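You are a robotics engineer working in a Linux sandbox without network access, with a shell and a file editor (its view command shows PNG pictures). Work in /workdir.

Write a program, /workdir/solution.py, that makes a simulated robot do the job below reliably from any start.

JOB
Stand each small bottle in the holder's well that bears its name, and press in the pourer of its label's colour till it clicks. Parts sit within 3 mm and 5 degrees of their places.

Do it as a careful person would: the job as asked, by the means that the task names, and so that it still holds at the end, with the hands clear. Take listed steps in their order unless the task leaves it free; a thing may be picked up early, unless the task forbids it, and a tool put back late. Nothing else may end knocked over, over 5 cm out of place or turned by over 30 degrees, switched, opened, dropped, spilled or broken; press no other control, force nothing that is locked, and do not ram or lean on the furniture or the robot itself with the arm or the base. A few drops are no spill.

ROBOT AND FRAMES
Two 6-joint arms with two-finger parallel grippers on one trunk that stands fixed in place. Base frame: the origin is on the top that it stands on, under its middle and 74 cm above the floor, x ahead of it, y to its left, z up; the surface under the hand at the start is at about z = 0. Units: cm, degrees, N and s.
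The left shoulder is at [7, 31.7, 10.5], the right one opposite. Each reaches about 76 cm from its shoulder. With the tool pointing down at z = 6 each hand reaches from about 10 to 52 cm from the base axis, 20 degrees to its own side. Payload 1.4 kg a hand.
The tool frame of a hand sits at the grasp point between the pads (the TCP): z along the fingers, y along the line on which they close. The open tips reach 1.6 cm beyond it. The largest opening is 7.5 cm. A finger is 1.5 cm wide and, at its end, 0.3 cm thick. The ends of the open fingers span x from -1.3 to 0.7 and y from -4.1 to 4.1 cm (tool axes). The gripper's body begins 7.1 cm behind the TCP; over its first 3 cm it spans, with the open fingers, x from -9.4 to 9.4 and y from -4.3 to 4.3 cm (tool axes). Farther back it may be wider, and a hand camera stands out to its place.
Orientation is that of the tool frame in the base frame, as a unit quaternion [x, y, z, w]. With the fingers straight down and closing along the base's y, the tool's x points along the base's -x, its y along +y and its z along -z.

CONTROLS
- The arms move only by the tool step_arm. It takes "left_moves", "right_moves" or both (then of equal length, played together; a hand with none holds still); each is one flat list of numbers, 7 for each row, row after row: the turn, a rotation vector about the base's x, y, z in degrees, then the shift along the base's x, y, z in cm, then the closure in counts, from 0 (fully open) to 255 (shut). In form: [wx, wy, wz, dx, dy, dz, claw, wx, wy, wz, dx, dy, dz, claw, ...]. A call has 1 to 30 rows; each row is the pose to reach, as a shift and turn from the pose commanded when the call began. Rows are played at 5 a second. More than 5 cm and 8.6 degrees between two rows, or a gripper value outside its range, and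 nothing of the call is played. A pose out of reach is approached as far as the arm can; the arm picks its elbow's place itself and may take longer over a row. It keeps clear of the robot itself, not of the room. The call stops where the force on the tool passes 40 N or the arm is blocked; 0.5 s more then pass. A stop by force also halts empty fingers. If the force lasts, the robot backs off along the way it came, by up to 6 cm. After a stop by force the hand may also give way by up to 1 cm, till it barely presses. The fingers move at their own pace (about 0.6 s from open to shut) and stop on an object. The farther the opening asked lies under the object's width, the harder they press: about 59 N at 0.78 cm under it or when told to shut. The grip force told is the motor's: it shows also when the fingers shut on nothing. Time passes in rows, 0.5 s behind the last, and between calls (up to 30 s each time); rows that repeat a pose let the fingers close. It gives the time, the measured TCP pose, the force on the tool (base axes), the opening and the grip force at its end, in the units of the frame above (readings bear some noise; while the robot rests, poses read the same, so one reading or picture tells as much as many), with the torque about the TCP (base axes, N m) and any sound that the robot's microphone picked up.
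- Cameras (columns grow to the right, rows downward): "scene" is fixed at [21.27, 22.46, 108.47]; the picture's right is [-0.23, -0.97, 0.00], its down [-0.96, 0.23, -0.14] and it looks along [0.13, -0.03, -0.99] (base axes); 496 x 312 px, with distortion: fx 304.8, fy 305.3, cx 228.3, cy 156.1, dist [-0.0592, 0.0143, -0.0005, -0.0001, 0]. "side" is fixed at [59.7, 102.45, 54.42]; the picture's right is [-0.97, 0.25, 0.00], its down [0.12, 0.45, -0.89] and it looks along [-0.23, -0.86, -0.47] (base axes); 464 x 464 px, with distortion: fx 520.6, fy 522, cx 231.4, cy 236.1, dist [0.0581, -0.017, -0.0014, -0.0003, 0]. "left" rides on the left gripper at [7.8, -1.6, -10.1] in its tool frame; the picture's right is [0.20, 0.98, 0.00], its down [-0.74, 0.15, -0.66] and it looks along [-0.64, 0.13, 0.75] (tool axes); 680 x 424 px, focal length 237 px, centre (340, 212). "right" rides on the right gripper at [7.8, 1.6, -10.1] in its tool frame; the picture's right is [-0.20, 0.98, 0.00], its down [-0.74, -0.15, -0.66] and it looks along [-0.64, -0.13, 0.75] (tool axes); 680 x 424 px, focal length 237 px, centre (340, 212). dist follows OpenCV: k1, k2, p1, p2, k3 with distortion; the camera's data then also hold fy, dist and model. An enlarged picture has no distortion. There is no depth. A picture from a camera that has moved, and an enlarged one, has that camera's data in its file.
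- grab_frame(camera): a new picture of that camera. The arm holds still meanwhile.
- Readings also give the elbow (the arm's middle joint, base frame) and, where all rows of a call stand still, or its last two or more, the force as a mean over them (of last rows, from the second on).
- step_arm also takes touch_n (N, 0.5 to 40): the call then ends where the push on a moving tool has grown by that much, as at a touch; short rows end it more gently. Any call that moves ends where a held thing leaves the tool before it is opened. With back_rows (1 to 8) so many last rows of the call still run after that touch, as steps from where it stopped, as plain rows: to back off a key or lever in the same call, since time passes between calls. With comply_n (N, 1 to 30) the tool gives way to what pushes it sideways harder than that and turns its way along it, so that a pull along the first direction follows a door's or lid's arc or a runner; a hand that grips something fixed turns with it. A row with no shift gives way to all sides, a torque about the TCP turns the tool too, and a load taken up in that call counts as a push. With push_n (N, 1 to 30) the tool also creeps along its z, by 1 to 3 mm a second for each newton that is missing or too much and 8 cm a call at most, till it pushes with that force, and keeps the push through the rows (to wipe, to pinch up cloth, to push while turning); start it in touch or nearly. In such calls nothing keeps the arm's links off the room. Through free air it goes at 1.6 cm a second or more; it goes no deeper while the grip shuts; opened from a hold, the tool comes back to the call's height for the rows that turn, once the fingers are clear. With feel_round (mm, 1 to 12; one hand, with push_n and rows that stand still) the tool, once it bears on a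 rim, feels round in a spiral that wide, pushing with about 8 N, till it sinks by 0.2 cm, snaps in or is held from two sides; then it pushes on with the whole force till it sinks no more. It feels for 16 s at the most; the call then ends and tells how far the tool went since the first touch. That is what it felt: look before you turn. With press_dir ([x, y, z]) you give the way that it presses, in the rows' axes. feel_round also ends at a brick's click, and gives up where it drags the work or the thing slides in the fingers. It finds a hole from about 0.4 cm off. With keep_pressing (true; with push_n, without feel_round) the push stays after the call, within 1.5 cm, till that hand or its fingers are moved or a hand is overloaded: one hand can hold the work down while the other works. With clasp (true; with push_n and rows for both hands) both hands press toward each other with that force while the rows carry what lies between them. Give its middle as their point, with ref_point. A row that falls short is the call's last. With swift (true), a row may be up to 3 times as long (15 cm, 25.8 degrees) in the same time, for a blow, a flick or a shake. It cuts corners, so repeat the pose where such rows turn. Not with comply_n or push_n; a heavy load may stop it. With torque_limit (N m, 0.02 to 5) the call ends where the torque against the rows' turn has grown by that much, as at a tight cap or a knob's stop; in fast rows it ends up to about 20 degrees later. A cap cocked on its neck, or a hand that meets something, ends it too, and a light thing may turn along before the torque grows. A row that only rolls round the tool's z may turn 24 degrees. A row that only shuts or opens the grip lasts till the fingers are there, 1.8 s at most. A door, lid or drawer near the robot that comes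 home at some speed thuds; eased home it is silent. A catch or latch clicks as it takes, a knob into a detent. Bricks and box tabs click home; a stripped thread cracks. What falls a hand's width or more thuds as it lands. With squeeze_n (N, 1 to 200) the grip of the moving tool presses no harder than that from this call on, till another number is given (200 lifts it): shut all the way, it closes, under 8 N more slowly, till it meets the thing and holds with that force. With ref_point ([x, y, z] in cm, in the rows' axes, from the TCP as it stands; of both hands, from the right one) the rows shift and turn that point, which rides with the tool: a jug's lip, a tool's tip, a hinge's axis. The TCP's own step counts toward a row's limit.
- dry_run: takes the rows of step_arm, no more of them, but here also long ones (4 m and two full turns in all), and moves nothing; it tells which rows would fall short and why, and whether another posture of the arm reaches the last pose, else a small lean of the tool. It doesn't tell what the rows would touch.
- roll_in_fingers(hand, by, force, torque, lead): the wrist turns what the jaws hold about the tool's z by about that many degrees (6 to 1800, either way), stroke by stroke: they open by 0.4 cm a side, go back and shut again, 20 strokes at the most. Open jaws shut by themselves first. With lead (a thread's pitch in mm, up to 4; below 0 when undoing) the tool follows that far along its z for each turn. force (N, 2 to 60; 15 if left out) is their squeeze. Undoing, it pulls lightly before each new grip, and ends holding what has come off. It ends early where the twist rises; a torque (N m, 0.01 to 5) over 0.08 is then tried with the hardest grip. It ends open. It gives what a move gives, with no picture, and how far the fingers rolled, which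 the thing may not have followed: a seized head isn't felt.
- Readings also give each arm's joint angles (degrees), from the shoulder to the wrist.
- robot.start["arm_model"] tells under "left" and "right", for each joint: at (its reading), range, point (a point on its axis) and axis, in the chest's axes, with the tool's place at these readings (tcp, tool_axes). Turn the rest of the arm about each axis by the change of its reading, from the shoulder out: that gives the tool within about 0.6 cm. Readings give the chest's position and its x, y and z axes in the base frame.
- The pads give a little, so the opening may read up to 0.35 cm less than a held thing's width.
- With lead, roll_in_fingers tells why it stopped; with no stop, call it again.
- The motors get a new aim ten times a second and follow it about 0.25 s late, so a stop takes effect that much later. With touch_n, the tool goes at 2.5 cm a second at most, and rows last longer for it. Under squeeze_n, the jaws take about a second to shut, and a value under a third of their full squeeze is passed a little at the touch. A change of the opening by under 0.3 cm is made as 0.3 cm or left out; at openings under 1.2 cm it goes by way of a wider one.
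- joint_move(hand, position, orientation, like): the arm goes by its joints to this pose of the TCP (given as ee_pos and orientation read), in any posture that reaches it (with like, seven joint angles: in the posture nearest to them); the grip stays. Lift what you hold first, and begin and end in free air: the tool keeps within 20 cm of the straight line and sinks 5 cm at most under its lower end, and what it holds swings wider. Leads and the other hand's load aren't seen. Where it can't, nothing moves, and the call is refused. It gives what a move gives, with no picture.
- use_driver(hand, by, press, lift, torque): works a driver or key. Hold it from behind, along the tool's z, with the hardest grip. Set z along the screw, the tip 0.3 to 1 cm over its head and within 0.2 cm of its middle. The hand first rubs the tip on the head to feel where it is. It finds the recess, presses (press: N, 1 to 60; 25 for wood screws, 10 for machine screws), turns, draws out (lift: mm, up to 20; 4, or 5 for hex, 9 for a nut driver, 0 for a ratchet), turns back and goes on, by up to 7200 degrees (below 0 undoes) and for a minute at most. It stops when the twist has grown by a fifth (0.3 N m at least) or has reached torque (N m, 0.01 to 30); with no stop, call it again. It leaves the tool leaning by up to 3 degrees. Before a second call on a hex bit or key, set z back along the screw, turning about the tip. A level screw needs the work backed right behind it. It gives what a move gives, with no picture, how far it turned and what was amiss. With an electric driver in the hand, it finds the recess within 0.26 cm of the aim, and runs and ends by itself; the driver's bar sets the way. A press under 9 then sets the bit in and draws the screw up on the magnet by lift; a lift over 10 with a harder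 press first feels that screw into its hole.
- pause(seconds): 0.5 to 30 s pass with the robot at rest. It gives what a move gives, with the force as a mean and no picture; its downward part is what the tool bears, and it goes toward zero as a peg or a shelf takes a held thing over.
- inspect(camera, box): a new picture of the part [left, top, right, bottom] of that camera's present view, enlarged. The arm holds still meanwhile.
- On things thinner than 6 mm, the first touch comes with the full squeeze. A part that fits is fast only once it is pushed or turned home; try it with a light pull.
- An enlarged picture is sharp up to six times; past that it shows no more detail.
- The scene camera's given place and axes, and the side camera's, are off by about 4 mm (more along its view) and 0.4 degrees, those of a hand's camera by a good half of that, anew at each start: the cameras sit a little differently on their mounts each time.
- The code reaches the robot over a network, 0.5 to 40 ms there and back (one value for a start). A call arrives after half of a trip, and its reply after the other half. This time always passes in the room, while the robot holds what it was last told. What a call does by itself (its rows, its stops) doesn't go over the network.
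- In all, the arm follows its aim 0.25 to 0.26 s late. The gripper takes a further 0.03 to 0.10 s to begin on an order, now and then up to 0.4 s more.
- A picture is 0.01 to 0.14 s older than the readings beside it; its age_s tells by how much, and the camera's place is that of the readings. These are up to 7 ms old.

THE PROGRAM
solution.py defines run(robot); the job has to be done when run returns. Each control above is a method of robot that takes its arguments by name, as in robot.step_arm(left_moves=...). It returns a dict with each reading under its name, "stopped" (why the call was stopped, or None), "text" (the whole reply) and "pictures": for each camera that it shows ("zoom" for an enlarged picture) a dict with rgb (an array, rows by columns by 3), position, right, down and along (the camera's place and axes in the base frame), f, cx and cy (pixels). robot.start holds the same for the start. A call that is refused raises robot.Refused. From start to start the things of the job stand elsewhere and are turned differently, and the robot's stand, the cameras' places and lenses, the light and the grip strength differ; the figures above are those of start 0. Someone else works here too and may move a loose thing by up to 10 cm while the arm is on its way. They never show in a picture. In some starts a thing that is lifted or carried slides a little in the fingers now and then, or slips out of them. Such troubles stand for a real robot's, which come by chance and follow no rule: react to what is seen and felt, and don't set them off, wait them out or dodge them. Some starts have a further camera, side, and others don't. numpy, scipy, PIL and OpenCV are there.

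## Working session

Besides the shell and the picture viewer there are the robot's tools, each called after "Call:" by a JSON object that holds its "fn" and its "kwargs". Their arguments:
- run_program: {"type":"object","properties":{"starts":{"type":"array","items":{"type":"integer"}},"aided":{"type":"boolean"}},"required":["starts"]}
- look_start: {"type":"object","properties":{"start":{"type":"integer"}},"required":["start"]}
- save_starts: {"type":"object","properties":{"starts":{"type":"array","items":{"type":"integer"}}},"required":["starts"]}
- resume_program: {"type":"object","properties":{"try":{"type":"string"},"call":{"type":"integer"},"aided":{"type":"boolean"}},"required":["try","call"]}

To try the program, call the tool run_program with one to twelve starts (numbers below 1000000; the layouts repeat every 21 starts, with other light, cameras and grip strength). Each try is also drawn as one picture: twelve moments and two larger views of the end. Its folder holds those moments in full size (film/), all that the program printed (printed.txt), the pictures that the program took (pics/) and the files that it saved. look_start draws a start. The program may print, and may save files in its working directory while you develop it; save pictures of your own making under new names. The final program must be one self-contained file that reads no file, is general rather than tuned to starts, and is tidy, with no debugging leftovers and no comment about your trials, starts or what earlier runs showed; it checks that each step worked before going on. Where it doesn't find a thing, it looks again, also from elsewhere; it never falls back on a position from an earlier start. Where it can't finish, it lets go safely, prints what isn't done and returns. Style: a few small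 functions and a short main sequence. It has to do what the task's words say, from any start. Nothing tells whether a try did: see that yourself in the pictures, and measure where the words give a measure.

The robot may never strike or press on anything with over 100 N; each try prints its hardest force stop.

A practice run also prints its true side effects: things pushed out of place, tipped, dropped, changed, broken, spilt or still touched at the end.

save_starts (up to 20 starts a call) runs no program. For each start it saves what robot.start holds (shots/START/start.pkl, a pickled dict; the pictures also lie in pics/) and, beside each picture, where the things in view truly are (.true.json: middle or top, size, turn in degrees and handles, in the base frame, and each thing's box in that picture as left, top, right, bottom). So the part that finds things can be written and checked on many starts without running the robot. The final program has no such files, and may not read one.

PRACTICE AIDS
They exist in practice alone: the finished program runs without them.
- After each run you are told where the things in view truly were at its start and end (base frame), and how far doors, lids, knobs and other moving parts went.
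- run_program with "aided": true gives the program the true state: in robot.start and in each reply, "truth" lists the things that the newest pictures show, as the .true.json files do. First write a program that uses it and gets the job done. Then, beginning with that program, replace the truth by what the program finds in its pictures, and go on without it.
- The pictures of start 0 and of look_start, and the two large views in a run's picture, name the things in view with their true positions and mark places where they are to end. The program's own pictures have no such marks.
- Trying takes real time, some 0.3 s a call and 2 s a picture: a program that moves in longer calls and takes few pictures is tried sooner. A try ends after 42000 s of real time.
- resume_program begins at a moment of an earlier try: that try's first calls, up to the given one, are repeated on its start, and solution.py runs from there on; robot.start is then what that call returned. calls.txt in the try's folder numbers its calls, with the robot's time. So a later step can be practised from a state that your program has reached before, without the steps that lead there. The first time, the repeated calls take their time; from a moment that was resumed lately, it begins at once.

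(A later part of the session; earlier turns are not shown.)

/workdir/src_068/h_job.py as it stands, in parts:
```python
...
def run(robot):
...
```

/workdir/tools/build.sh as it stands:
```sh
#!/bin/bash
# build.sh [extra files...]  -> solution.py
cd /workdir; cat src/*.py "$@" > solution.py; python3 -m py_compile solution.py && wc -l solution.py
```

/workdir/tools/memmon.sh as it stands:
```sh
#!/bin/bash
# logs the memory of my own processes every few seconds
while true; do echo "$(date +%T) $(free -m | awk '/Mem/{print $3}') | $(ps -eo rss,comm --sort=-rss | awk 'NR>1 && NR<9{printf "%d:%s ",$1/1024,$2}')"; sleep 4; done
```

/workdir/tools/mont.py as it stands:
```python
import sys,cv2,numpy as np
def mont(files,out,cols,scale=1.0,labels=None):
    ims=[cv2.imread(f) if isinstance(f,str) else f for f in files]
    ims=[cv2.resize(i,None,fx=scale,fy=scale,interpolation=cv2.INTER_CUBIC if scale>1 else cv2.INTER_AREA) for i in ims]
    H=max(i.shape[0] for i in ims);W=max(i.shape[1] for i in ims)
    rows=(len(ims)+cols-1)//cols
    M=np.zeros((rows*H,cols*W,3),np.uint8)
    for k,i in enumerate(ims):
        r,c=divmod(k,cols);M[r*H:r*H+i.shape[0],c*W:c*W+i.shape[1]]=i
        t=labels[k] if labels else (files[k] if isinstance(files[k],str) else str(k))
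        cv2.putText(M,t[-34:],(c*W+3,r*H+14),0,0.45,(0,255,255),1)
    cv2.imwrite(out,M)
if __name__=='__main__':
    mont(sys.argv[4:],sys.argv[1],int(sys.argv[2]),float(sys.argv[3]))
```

Call:
{"fn": "run_program", "kwargs": {"starts": [229,232,236,237]}}

```text
start 229: the program ran to its end; ended at 879 s after 657 calls; force stops 0; side effects: none; picture: runs/069_start229/film.png
truly, at the start (base frame, cm): spiced rum bottle middle [28.0, 12.0, 5.9], turned 135.0 degrees; peach syrup bottle middle [35.3, 3.8, 5.9], turned 42.0 degrees; basil syrup bottle middle [40.1, -4.6, 5.9], turned -82.0 degrees; cacao syrup bottle middle [70.0, -15.4, 5.9], turned 144.0 degrees; blue pourer middle [52.2, -54.4, 1.5], turned 24.0 degrees; orange pourer middle [39.4, -49.8, 1.5], turned -112.0 degrees; green pourer middle [21.7, 3.7, 1.5], turned 112.0 degrees; red pourer middle [16.8, -17.5, 1.5], turned -68.0 degrees; pourer block middle [31.1, -25.5, 1.4], turned -45.0 degrees; leaflet middle [53.4, 11.6, 13.3], turned -37.0 degrees
truly, at the end (base frame, cm): spiced rum bottle middle [30.9, -7.7, 6.9], turned 117.0 degrees; peach syrup bottle middle [36.9, -13.7, 6.9], turned 9.0 degrees; basil syrup bottle middle [42.9, -19.6, 6.9], turned -141.0 degrees; cacao syrup bottle middle [48.9, -25.7, 6.9], turned 175.0 degrees; blue pourer middle [31.0, -7.7, 14.8], turned 13.0 degrees; orange pourer middle [36.9, -13.6, 14.8], turned 62.0 degrees; green pourer middle [43.0, -19.6, 14.8], turned 13.0 degrees; red pourer middle [49.0, -25.7, 14.8], turned 2.0 degrees; pourer block middle [31.1, -25.5, 1.4], turned -45.0 degrees

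start 232: the program ran to its end; ended at 1003 s after 726 calls; force stops 0; side effects: none; picture: runs/069_start232/film.png
truly, at the start (base frame, cm): spiced rum bottle middle [26.5, 12.8, 5.9], turned 95.0 degrees; peach syrup bottle middle [12.1, 6.2, 5.9], turned -68.0 degrees; basil syrup bottle middle [51.5, -9.6, 5.9], turned 152.0 degrees; cacao syrup bottle middle [43.7, -48.4, 5.9], turned 134.0 degrees; blue pourer middle [42.3, -20.3, 5.0], turned 15.0 degrees; orange pourer middle [33.9, 0.8, 1.5], turned 157.0 degrees; green pourer middle [54.5, -47.6, 1.5], turned -156.0 degrees; red pourer middle [34.0, -45.0, 1.5], turned 95.0 degrees; pourer block middle [31.1, -25.5, 1.4], turned -45.0 degrees; leaflet middle [64.2, 0.0, 13.3], turned -43.0 degrees
truly, at the end (base frame, cm): spiced rum bottle middle [31.0, -7.6, 6.9], turned 70.0 degrees; peach syrup bottle middle [36.9, -13.6, 6.9], turned -160.0 degrees; basil syrup bottle middle [42.9, -19.6, 6.9], turned 103.0 degrees; cacao syrup bottle middle [49.0, -25.7, 6.9], turned 143.0 degrees; blue pourer middle [31.1, -7.6, 14.8], turned 27.0 degrees; orange pourer middle [36.9, -13.7, 14.8], turned -44.0 degrees; green pourer middle [43.0, -19.6, 14.8], turned 33.0 degrees; red pourer middle [49.0, -25.7, 14.8], turned 3.0 degrees; pourer block middle [31.1, -25.5, 1.4], turned -45.0 degrees
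Setback: the arm was stopped: stopped in row 13 (right hand): the held thing left the tool; the commanded pose is now the measured one.

start 236: the program ran to its end; ended at 810 s after 591 calls; force stops 0; side effects: none; picture: runs/069_start236/film.png
truly, at the start (base frame, cm): spiced rum bottle middle [18.5, 5.9, 5.9], turned 84.0 degrees; peach syrup bottle middle [28.9, 9.9, 5.9], turned -102.0 degrees; basil syrup bottle middle [60.7, -45.5, 5.9], turned 44.0 degrees; cacao syrup bottle middle [52.5, -38.8, 5.9], turned -154.0 degrees; blue pourer middle [44.7, -9.8, 1.5], turned 174.0 degrees; orange pourer middle [54.1, -14.6, 1.5], turned -162.0 degrees; green pourer middle [32.7, -33.8, 1.5], turned -149.0 degrees; red pourer middle [37.7, 0.4, 1.5], turned -140.0 degrees; pourer block middle [31.1, -25.5, 1.4], turned -45.0 degrees; leaflet middle [64.4, -2.0, 13.3], turned -45.0 degrees
truly, at the end (base frame, cm): spiced rum bottle middle [31.0, -7.6, 6.9], turned 53.0 degrees; peach syrup bottle middle [36.9, -13.7, 6.9], turned -172.0 degrees; basil syrup bottle middle [42.9, -19.7, 6.9], turned 97.0 degrees; cacao syrup bottle middle [48.9, -25.7, 6.9], turned -152.0 degrees; blue pourer middle [31.0, -7.6, 14.8], turned 173.0 degrees; orange pourer middle [36.8, -13.6, 14.8], turned 116.0 degrees; green pourer middle [42.9, -19.7, 14.8], turned -4.0 degrees; red pourer middle [49.0, -25.7, 14.8], turned -2.0 degrees; pourer block middle [31.1, -25.5, 1.4], turned -45.0 degrees

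start 237: the program ran to its end; ended at 870 s after 651 calls; force stops 0; side effects: none; picture: runs/069_start237/film.png
truly, at the start (base frame, cm): spiced rum bottle middle [38.4, -3.9, 5.9], turned -27.0 degrees; peach syrup bottle middle [21.1, -31.4, 5.9], turned 154.0 degrees; basil syrup bottle middle [61.9, -34.4, 5.9], turned -52.0 degrees; cacao syrup bottle middle [56.6, -46.0, 5.9], turned -107.0 degrees; blue pourer middle [28.7, -44.0, 1.5], turned 28.0 degrees; orange pourer middle [43.3, -11.8, 1.5], turned 25.0 degrees; green pourer middle [14.7, -16.5, 1.5], turned 14.0 degrees; red pourer middle [29.5, -7.6, 3.1], turned -38.0 degrees; pourer block middle [31.1, -25.5, 1.4], turned -45.0 degrees; leaflet middle [55.4, 9.1, 13.3], turned -51.0 degrees
truly, at the end (base frame, cm): spiced rum bottle middle [31.0, -7.6, 6.9], turned -22.0 degrees; peach syrup bottle middle [36.9, -13.7, 6.9], turned -179.0 degrees; basil syrup bottle middle [43.0, -19.7, 6.9], turned 3.0 degrees; cacao syrup bottle middle [48.9, -25.6, 6.9], turned -120.0 degrees; blue pourer middle [30.9, -7.6, 14.8], turned 163.0 degrees; orange pourer middle [37.0, -13.6, 14.8], turned 76.0 degrees; green pourer middle [43.0, -19.6, 14.8], turned 161.0 degrees; red pourer middle [48.9, -25.6, 14.8], turned 155.0 degrees; pourer block middle [31.1, -25.5, 1.4], turned -45.0 degrees
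```

```bash
cd /workdir; python3 - <<'EOF'
import glob,os,subprocess,json
out=[]
for s in (229,236,237):
    fs=sorted((int(os.path.basename(f).split('_')[0]),f) for f in glob.glob(f'runs/063_start{s}/pics/*_zoom.png'))
    top=[json.load(open(f[:-4]+'.json'))['position'][2]>80 for n,f in fs]
    starts=[i for i in range(1,len(fs)) if top[i] and not top[i-1]]
    print(s,[fs[i][0] for i in starts])
    for i in starts: out+=[f for n,f in fs[i-3:i]]
subprocess.run(['python3','tools/mont.py','v/m.jpg','3','0.5']+out[:15])
EOF
```

```text
229 [97]
236 [404]
237 [60, 484, 603]
```

View /workdir/v/m.jpg

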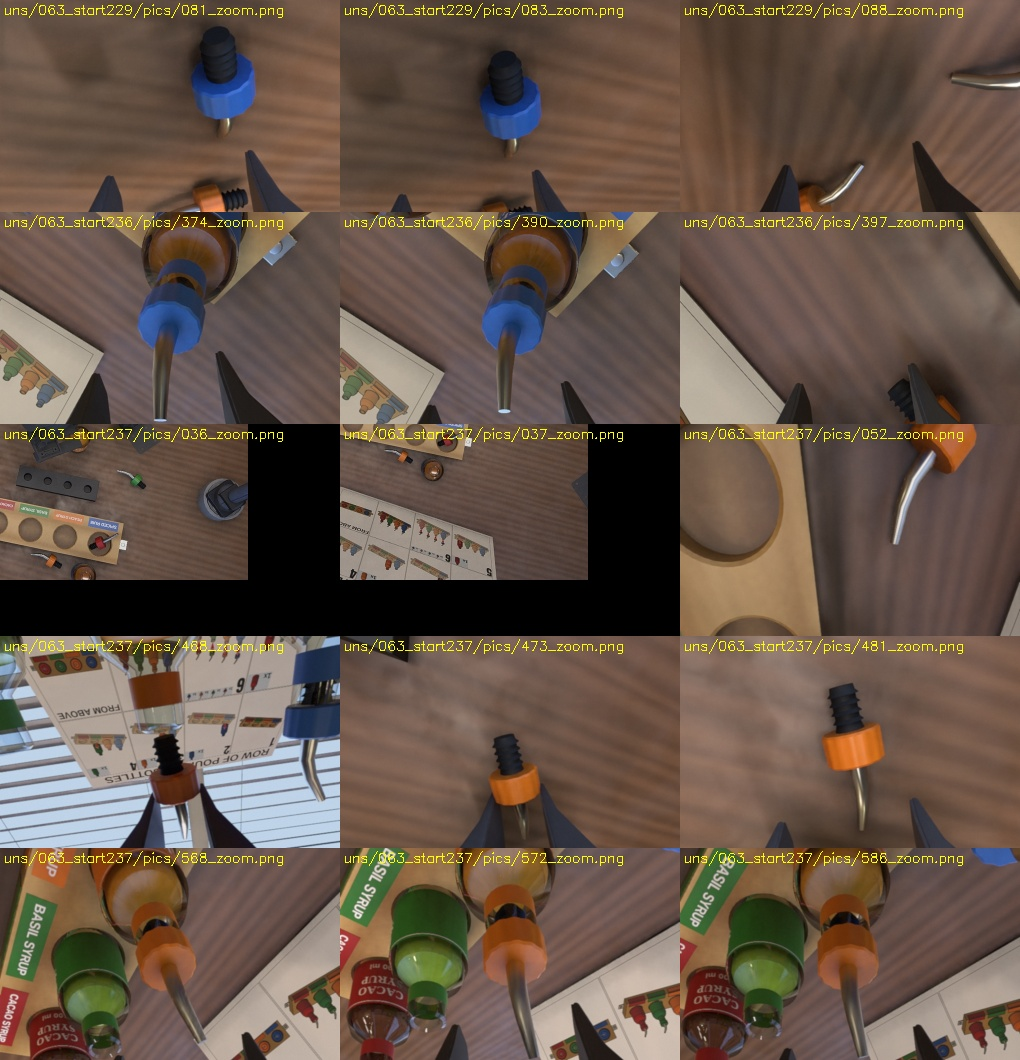

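```bash
cd /workdir; tools/build.sh; cmp solution.py v/final_068.py && echo same; pkill -f memmon.sh
```

```text
1575 solution.py
same
```

Call:
{"fn": "run_program", "kwargs": {"starts": [240,241,242,243,244,245,246,247]}}

```text
start 240: the program ran to its end; ended at 771 s after 560 calls; force stops 0; side effects: none; picture: runs/070_start240/film.png
truly, at the start (base frame, cm): spiced rum bottle middle [10.3, -11.0, 5.9], turned -21.0 degrees; peach syrup bottle middle [10.7, 4.5, 5.9], turned 133.0 degrees; basil syrup bottle middle [29.3, -51.9, 5.9], turned -134.0 degrees; cacao syrup bottle middle [49.4, -20.6, 5.9], turned 121.0 degrees; blue pourer middle [48.8, -39.3, 1.5], turned -24.0 degrees; orange pourer middle [25.1, 2.7, 1.5], turned -127.0 degrees; green pourer middle [36.8, -7.4, 1.5], turned 35.0 degrees; red pourer middle [17.9, -36.9, 1.5], turned 163.0 degrees; pourer block middle [24.0, -25.5, 1.4], turned -45.0 degrees; leaflet middle [58.2, -8.3, 13.3], turned -45.0 degrees
truly, at the end (base frame, cm): spiced rum bottle middle [23.9, -7.6, 6.9], turned -22.0 degrees; peach syrup bottle middle [29.8, -13.6, 6.9], turned 53.0 degrees; basil syrup bottle middle [35.8, -19.7, 6.9], turned -106.0 degrees; cacao syrup bottle middle [41.8, -25.6, 6.9], turned 70.0 degrees; blue pourer middle [23.9, -7.6, 14.8], turned 117.0 degrees; orange pourer middle [29.8, -13.5, 14.8], turned 46.0 degrees; green pourer middle [35.8, -19.7, 14.8], turned -11.0 degrees; red pourer middle [41.8, -25.5, 14.8], turned 90.0 degrees; pourer block middle [24.0, -25.5, 1.4], turned -45.0 degrees; leaflet middle [58.2, -8.3, 13.3], turned -45.0 degrees

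start 241: the program ran to its end; ended at 934 s after 713 calls; force stops 0; side effects: none; picture: runs/070_start241/film.png
truly, at the start (base frame, cm): spiced rum bottle middle [20.4, 13.8, 5.9], turned -57.0 degrees; peach syrup bottle middle [15.6, -20.8, 5.9], turned -127.0 degrees; basil syrup bottle middle [63.1, -20.7, 5.9], turned -149.0 degrees; cacao syrup bottle middle [54.0, -17.4, 5.9], turned -35.0 degrees; blue pourer middle [39.2, -16.1, 5.0], turned 89.0 degrees; orange pourer middle [32.7, 0.5, 1.5], turned -163.0 degrees; green pourer middle [25.7, -13.4, 1.5], turned 38.0 degrees; red pourer middle [43.7, -37.9, 1.5], turned 125.0 degrees; pourer block middle [27.6, -21.9, 1.4], turned -45.0 degrees; leaflet middle [58.5, 7.6, 13.3], turned -47.0 degrees
truly, at the end (base frame, cm): spiced rum bottle middle [27.3, -4.1, 6.9], turned -68.0 degrees; peach syrup bottle middle [33.3, -10.1, 6.9], turned -140.0 degrees; basil syrup bottle middle [39.4, -16.1, 6.9], turned -105.0 degrees; cacao syrup bottle middle [45.5, -22.1, 6.9], turned -89.0 degrees; blue pourer middle [27.4, -4.0, 14.8], turned 69.0 degrees; orange pourer middle [33.4, -10.1, 14.8], turned 64.0 degrees; green pourer middle [39.4, -16.1, 14.8], turned 12.0 degrees; red pourer middle [45.5, -22.1, 14.8], turned 112.0 degrees; pourer block middle [27.6, -21.9, 1.4], turned -45.0 degrees

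start 242: the program ran to its end; ended at 866 s after 681 calls; force stops 0; side effects: none; picture: runs/070_start242/film.png
truly, at the start (base frame, cm): spiced rum bottle middle [18.4, 13.6, 5.9], turned -168.0 degrees; peach syrup bottle middle [35.6, 1.8, 5.9], turned 30.0 degrees; basil syrup bottle middle [57.2, -17.8, 5.9], turned -129.0 degrees; cacao syrup bottle middle [59.5, -48.4, 5.9], turned -54.0 degrees; blue pourer middle [46.5, -8.1, 1.5], turned 92.0 degrees; orange pourer middle [36.5, -41.1, 1.5], turned -155.0 degrees; green pourer middle [25.2, -32.0, 1.5], turned 160.0 degrees; red pourer middle [19.2, -8.6, 1.5], turned 5.0 degrees; pourer block middle [31.1, -25.5, 1.4], turned -45.0 degrees; leaflet middle [63.2, 1.3, 13.3], turned -39.0 degrees
truly, at the end (base frame, cm): spiced rum bottle middle [30.9, -7.7, 6.9], turned 161.0 degrees; peach syrup bottle middle [36.9, -13.6, 6.9], turned -23.0 degrees; basil syrup bottle middle [43.0, -19.7, 6.9], turned -162.0 degrees; cacao syrup bottle middle [48.9, -25.6, 6.9], turned 9.0 degrees; blue pourer middle [31.0, -7.7, 14.8], turned -1.0 degrees; orange pourer middle [36.9, -13.6, 14.8], turned 7.0 degrees; green pourer middle [43.0, -19.6, 14.8], turned 111.0 degrees; red pourer middle [49.0, -25.6, 14.8], turned 54.0 degrees; pourer block middle [31.1, -25.5, 1.4], turned -45.0 degrees
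Setback: the orange pourer is not where it was.

start 243: the program ran to its end; ended at 891 s after 629 calls; force stops 0; side effects: none; picture: runs/070_start243/film.png
truly, at the start (base frame, cm): spiced rum bottle middle [11.8, 3.4, 5.9], turned 132.0 degrees; peach syrup bottle middle [27.0, 14.9, 5.9], turned 109.0 degrees; basil syrup bottle middle [33.6, 5.8, 5.9], turned 129.0 degrees; cacao syrup bottle middle [33.0, -31.6, 5.9], turned -174.0 degrees; blue pourer middle [35.6, -12.0, 5.0], turned 163.0 degrees; orange pourer middle [48.2, -16.2, 1.5], turned 31.0 degrees; green pourer middle [49.7, -30.3, 1.5], turned 130.0 degrees; red pourer middle [11.1, -7.5, 1.5], turned 128.0 degrees; pourer block middle [24.0, -18.4, 1.4], turned -45.0 degrees; leaflet middle [57.5, 6.5, 13.3], turned -54.0 degrees
truly, at the end (base frame, cm): spiced rum bottle middle [23.9, -0.6, 6.9], turned 73.0 degrees; peach syrup bottle middle [29.8, -6.6, 6.9], turned 25.0 degrees; basil syrup bottle middle [35.9, -12.5, 6.9], turned 119.0 degrees; cacao syrup bottle middle [41.9, -18.5, 6.9], turned 178.0 degrees; blue pourer middle [23.9, -0.5, 14.8], turned 75.0 degrees; orange pourer middle [29.8, -6.6, 14.8], turned 71.0 degrees; green pourer middle [35.9, -12.5, 14.8], turned 162.0 degrees; red pourer middle [41.8, -18.5, 14.8], turned 132.0 degrees; pourer block middle [24.0, -18.4, 1.4], turned -45.0 degrees

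start 244: the program ran to its end; ended at 855 s after 605 calls; force stops 0; side effects: none; picture: runs/070_start244/film.png
truly, at the start (base frame, cm): spiced rum bottle middle [15.4, 10.7, 5.9], turned -142.0 degrees; peach syrup bottle middle [33.9, -1.6, 5.9], turned -90.0 degrees; basil syrup bottle middle [57.7, -32.3, 5.9], turned 91.0 degrees; cacao syrup bottle middle [16.7, -36.7, 5.9], turned 74.0 degrees; blue pourer middle [42.5, -13.0, 1.5], turned -101.0 degrees; orange pourer middle [14.5, -9.6, 1.5], turned 44.0 degrees; green pourer middle [34.6, -38.8, 1.5], turned -170.0 degrees; red pourer middle [25.0, 8.9, 1.5], turned -47.0 degrees; pourer block middle [20.5, -21.9, 1.4], turned -45.0 degrees; leaflet middle [54.3, 3.9, 13.3], turned -47.0 degrees
truly, at the end (base frame, cm): spiced rum bottle middle [20.3, -4.1, 6.9], turned -151.0 degrees; peach syrup bottle middle [26.3, -10.1, 6.9], turned -145.0 degrees; basil syrup bottle middle [32.3, -16.0, 6.9], turned 77.0 degrees; cacao syrup bottle middle [38.4, -22.1, 6.9], turned 138.0 degrees; blue pourer middle [20.4, -4.1, 14.8], turned 15.0 degrees; orange pourer middle [26.3, -10.1, 14.8], turned 28.0 degrees; green pourer middle [32.3, -16.0, 14.8], turned 89.0 degrees; red pourer middle [38.4, -22.1, 14.8], turned 43.0 degrees; pourer block middle [20.5, -21.9, 1.4], turned -45.0 degrees; leaflet middle [54.3, 3.9, 13.3], turned -47.0 degrees

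start 245: the program ran to its end; ended at 1035 s after 694 calls; force stops 0; side effects: none; picture: runs/070_start245/film.png
truly, at the start (base frame, cm): spiced rum bottle middle [17.6, 4.6, 5.9], turned 28.0 degrees; peach syrup bottle middle [20.6, -8.7, 5.9], turned 40.0 degrees; basil syrup bottle middle [24.4, -38.6, 5.9], turned 151.0 degrees; cacao syrup bottle middle [60.3, -46.9, 5.9], turned -70.0 degrees; blue pourer middle [39.0, -1.7, 1.5], turned 41.0 degrees; orange pourer middle [36.6, -24.9, 1.5], turned -146.0 degrees; green pourer middle [60.7, -30.1, 1.5], turned 141.0 degrees; red pourer middle [48.2, -12.6, 1.5], turned 62.0 degrees; pourer block middle [31.1, -25.5, 1.4], turned -45.0 degrees; leaflet middle [53.4, 6.8, 13.3], turned -51.0 degrees
truly, at the end (base frame, cm): spiced rum bottle middle [31.0, -7.6, 6.9], turned 31.0 degrees; peach syrup bottle middle [36.9, -13.6, 6.9], turned 12.0 degrees; basil syrup bottle middle [42.9, -19.7, 6.9], turned -171.0 degrees; cacao syrup bottle middle [49.0, -25.7, 6.9], turned 3.0 degrees; blue pourer middle [31.0, -7.6, 14.8], turned 121.0 degrees; orange pourer middle [36.9, -13.5, 14.8], turned 53.0 degrees; green pourer middle [42.9, -19.7, 14.8], turned 31.0 degrees; red pourer middle [49.0, -25.6, 14.8], turned 50.0 degrees; pourer block middle [31.1, -25.5, 1.4], turned -45.0 degrees
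Setback: the arm was stopped: stopped in row 9 (right hand): the held thing left the tool; the commanded pose is now the measured one.

start 246: the program ran to its end; ended at 1037 s after 811 calls; force stops 0; side effects: none; picture: runs/070_start246/film.png
truly, at the start (base frame, cm): spiced rum bottle middle [31.5, 5.8, 5.9], turned 54.0 degrees; peach syrup bottle middle [17.0, -13.3, 5.9], turned 1.0 degrees; basil syrup bottle middle [42.4, -36.7, 5.9], turned 92.0 degrees; cacao syrup bottle middle [52.5, -46.7, 5.9], turned -160.0 degrees; blue pourer middle [51.0, -14.9, 1.5], turned -99.0 degrees; orange pourer middle [14.5, 1.7, 1.5], turned -179.0 degrees; green pourer middle [15.5, -21.9, 1.5], turned 44.0 degrees; red pourer middle [38.1, -1.1, 1.5], turned -162.0 degrees; pourer block middle [31.1, -25.5, 1.4], turned -45.0 degrees; leaflet middle [57.2, 3.2, 13.3], turned -43.0 degrees
truly, at the end (base frame, cm): spiced rum bottle middle [31.0, -7.5, 6.9], turned 63.0 degrees; peach syrup bottle middle [37.0, -13.6, 6.9], turned -49.0 degrees; basil syrup bottle middle [42.9, -19.6, 6.9], turned 99.0 degrees; cacao syrup bottle middle [49.0, -25.7, 6.9], turned -146.0 degrees; blue pourer middle [31.0, -7.5, 14.8], turned 38.0 degrees; orange pourer middle [37.0, -13.6, 14.8], turned 145.0 degrees; green pourer middle [42.9, -19.5, 14.8], turned 101.0 degrees; red pourer middle [49.0, -25.6, 14.8], turned 35.0 degrees; pourer block middle [31.1, -25.5, 1.4], turned -45.0 degrees
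Setback: the arm was stopped: stopped in row 4 (right hand): the arm was blocked (hand on something outside); the commanded pose is now the measured one.
Setback: the fingers did not get round the red pourer.

start 247: the program ran to its end; ended at 828 s after 809 calls; force stops 0; side effects: none; picture: runs/070_start247/film.png
truly, at the start (base frame, cm): spiced rum bottle middle [32.5, 4.7, 5.9], turned 33.0 degrees; peach syrup bottle middle [9.7, -10.0, 5.9], turned -39.0 degrees; basil syrup bottle middle [51.6, -12.0, 5.9], turned 25.0 degrees; cacao syrup bottle middle [48.2, -35.7, 5.9], turned -74.0 degrees; blue pourer middle [45.5, -5.6, 1.5], turned -20.0 degrees; orange pourer middle [18.9, 10.0, 1.5], turned 113.0 degrees; green pourer middle [32.4, -27.0, 4.8], turned -147.0 degrees; red pourer middle [38.6, -15.1, 3.0], turned 47.0 degrees; pourer block middle [30.1, -25.8, 1.4], turned -27.0 degrees; leaflet middle [53.7, 11.1, 13.3], turned -42.0 degrees
truly, at the end (base frame, cm): spiced rum bottle middle [27.4, -4.1, 6.9], turned 32.0 degrees; peach syrup bottle middle [33.4, -10.0, 6.9], turned -112.0 degrees; basil syrup bottle middle [39.4, -16.0, 6.9], turned -7.0 degrees; cacao syrup bottle middle [45.5, -22.1, 6.9], turned -67.0 degrees; blue pourer middle [27.4, -4.1, 14.8], turned 79.0 degrees; orange pourer middle [33.4, -9.9, 14.8], turned 79.0 degrees; green pourer middle [39.4, -16.1, 14.8], turned -126.0 degrees; red pourer middle [45.5, -22.1, 14.8], turned 36.0 degrees; pourer block middle [30.1, -25.9, 1.4], turned -27.0 degrees
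```

```bash
cd /workdir; cmp solution.py v/final_068.py && echo same; cat runs/070_start246/printed.txt; python3 - <<'EOF'
import glob,os,subprocess,json
out=[]
fs=sorted((int(os.path.basename(f).split('_')[0]),f) for f in glob.glob('runs/070_start246/pics/*_zoom.png'))
J=[json.load(open(f[:-4]+'.json')) for n,f in fs];top=[j['position'][2]>80 for j in J]
starts=[i for i in range(1,len(fs)) if top[i] and not top[i-1]]
for i in starts:
    print([(fs[k][0],[round(x,1) for x in J[k]['position']]) for k in range(i-3,i)])
    out+=[f for n,f in fs[i-3:i]]+[fs[i-1][1].replace('%03d_zoom'%fs[i-1][0],'%03d_right'%(fs[i-1][0]-1))]
subprocess.run(['python3','tools/mont.py','v/m.jpg','4','0.5']+out[:12])
EOF
```

```text
same
Setback: the arm was stopped: stopped in row 4 (right hand): the arm was blocked (hand on something outside); the commanded pose is now the measured one.
Setback: the fingers did not get round the red pourer.
[(724, [31.9, -27.1, 13.9]), (728, [34.8, -26.1, 29.9]), (732, [36.1, -25.9, 25.2])]
[(783, [13.8, -52.6, 144.7]), (795, [43.4, -18.9, 33.0]), (801, [46.9, -16.1, 27.6])]
```

View /workdir/v/m.jpg

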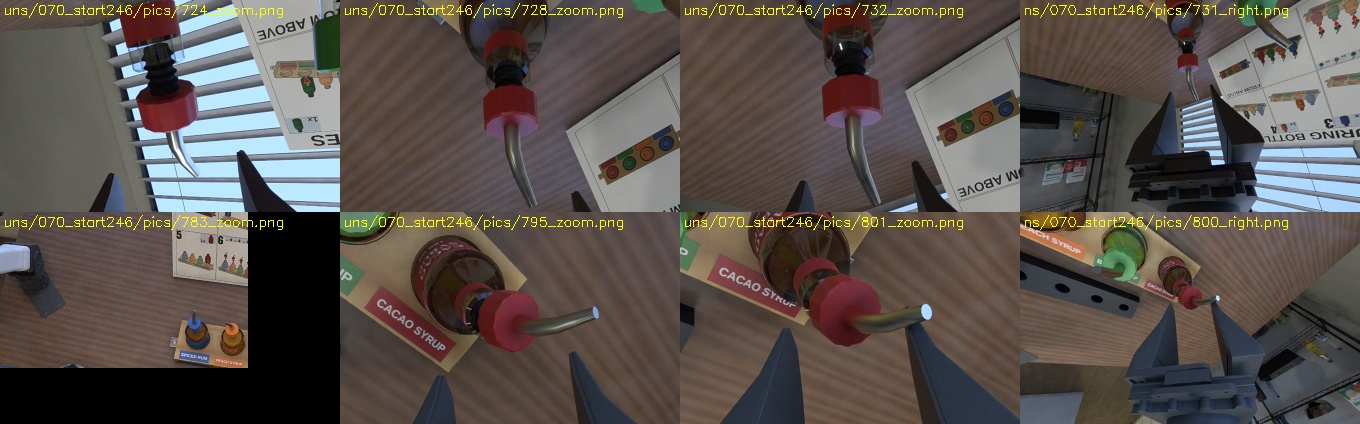

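```bash
cd /workdir; ls runs/070_start246/pics/*.png | sort -V | xargs -n1 basename | awk -F_ '$1>712' | tr '\n' ' ' | sed 's/.png//g'; echo; tail -150 runs/070_start246/calls.txt | awk '{printf "%s:%s:%s ", $1,$2,substr($4,1,1)}'; python3 - <<'EOF'
import glob,os,subprocess,json
fs=sorted((int(os.path.basename(f).split('_')[0]),f) for f in glob.glob('runs/070_start246/pics/*_zoom.png'))
fs=[f for n,f in fs if (712<n<724 or n>801) and json.load(open(f[:-4]+'.json'))['position'][2]<80]
subprocess.run(['python3','tools/mont.py','v/m.jpg','4','0.5']+fs[:8])
EOF
```

```text
718_right 719_zoom 723_right 724_zoom 727_right 728_zoom 731_right 732_zoom 751_right 752_zoom 753_zoom 755_right 757_right 759_right 761_right 762_zoom 763_zoom 765_right 767_right 769_right 771_right 772_zoom 773_zoom 775_right 777_right 779_right 781_right 782_zoom 783_zoom 786_right 788_right 790_right 794_right 795_zoom 800_right 801_zoom 816_right 817_zoom 818_zoom 820_right 822_right 824_right 826_right 827_zoom 828_zoom 830_right 832_right 834_right 837_right 838_zoom 843_right 844_zoom 860_right 861_zoom 
662:815.5:s 663:817.8:s 664:820.0:s 665:821.9:s 666:823.0:s 667:824.3:s 668:825.4:s 669:826.5:s 670:828.3:s 671:828.3:g 672:828.3:i 673:829.5:s 674:831.2:s 675:833.3:s 676:833.4:g 677:833.4:i 678:835.1:s 679:838.4:s 680:838.4:g 681:838.4:i 682:840.2:s 683:842.3:s 684:842.3:g 685:842.3:i 686:845.0:s 687:847.1:s 688:848.8:s 689:851.3:s 690:852.7:s 691:854.0:s 692:855.3:s 693:856.6:s 694:857.9:s 695:859.2:s 696:860.6:s 697:862.3:s 698:863.4:s 699:865.1:s 700:866.9:s 701:868.4:s 702:872.2:s 703:872.2:g 704:872.3:i 705:872.3:i 706:875.8:s 707:875.8:g 708:879.3:s 709:879.3:g 710:881.5:s 711:881.5:g 712:885.2:s 713:885.2:g 714:885.2:i 715:885.3:i 716:887.5:s 717:887.5:g 718:889.6:s 719:889.6:g 720:891.9:s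 721:891.9:g 722:900.0:s 723:900.0:g 724:900.1:i 725:900.1:i 726:903.5:s 727:903.5:g 728:907.0:s 729:907.0:g 730:909.7:s 731:909.7:g 732:913.4:s 733:913.4:g 734:913.4:i 735:913.4:i 736:915.3:s 737:915.3:g 738:917.9:s 739:918.0:g 740:920.6:s 741:920.6:g 742:928.0:s 743:934.6:s 744:935.6:s 745:935.6:g 746:935.6:i 747:937.5:s 748:940.2:s 749:942.4:s 750:944.6:s 751:944.6:g 752:944.6:i 753:948.3:s 754:950.6:s 755:953.0:s 756:955.0:s 757:957.3:s 758:959.2:s 759:961.1:s 760:963.0:s 761:964.5:s 762:966.3:s 763:968.0:s 764:969.7:s 765:973.6:s 766:973.6:g 767:973.7:i 768:973.7:i 769:977.1:s 770:977.1:g 771:980.6:s 772:980.6:g 773:982.7:s 774:982.7:g 775:986.4:s 776:986.4:g 777:986.5:i 778:986.5:i 779:988.6:s 780:988.6:g 781:990.6:s 782:990.7:g 783:993.1:s 784:993.2:g 785:998.5:s 786:1001.7:s 787:1001.7:g 788:1001.7:i 789:1003.6:s 790:1005.5:s 791:1007.5:s 792:1009.4:s 793:1009.4:g 794:1009.4:i 795:1011.7:s 796:1013.6:s 797:1015.5:s 798:1017.5:s 799:1019.8:s 800:1021.5:s 801:1023.4:s 802:1024.7:s 803:1025.8:s 804:1027.0:s 805:1028.5:s 806:1029.8:s 807:1031.5:s 808:1033.6:s 809:1033.6:g 810:1033.7:i 811:1036.9:s 
```

View /workdir/v/m.jpg

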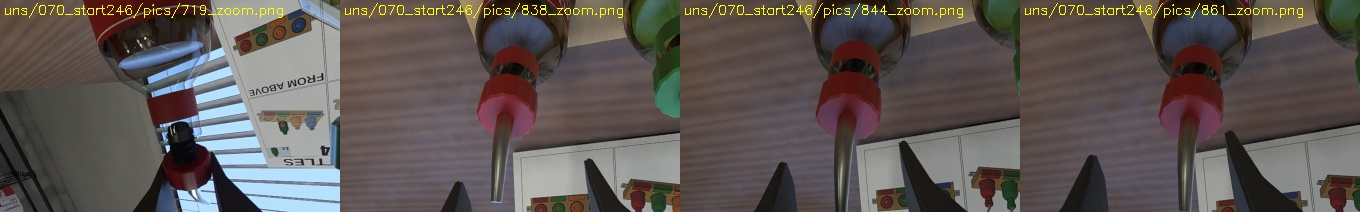

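```bash
cd /workdir; cmp solution.py v/final_068.py && echo same; wc solution.py; ls; ls tries | tail -5
```

```text
same
 1575 10549 80409 solution.py
__pycache__
exp
pics
runs
shots
solution.py
src
src_033
src_035
src_040
src_044
src_052
src_061
src_068
start0
tools
vls: cannot access 'tries': No such file or directory
```

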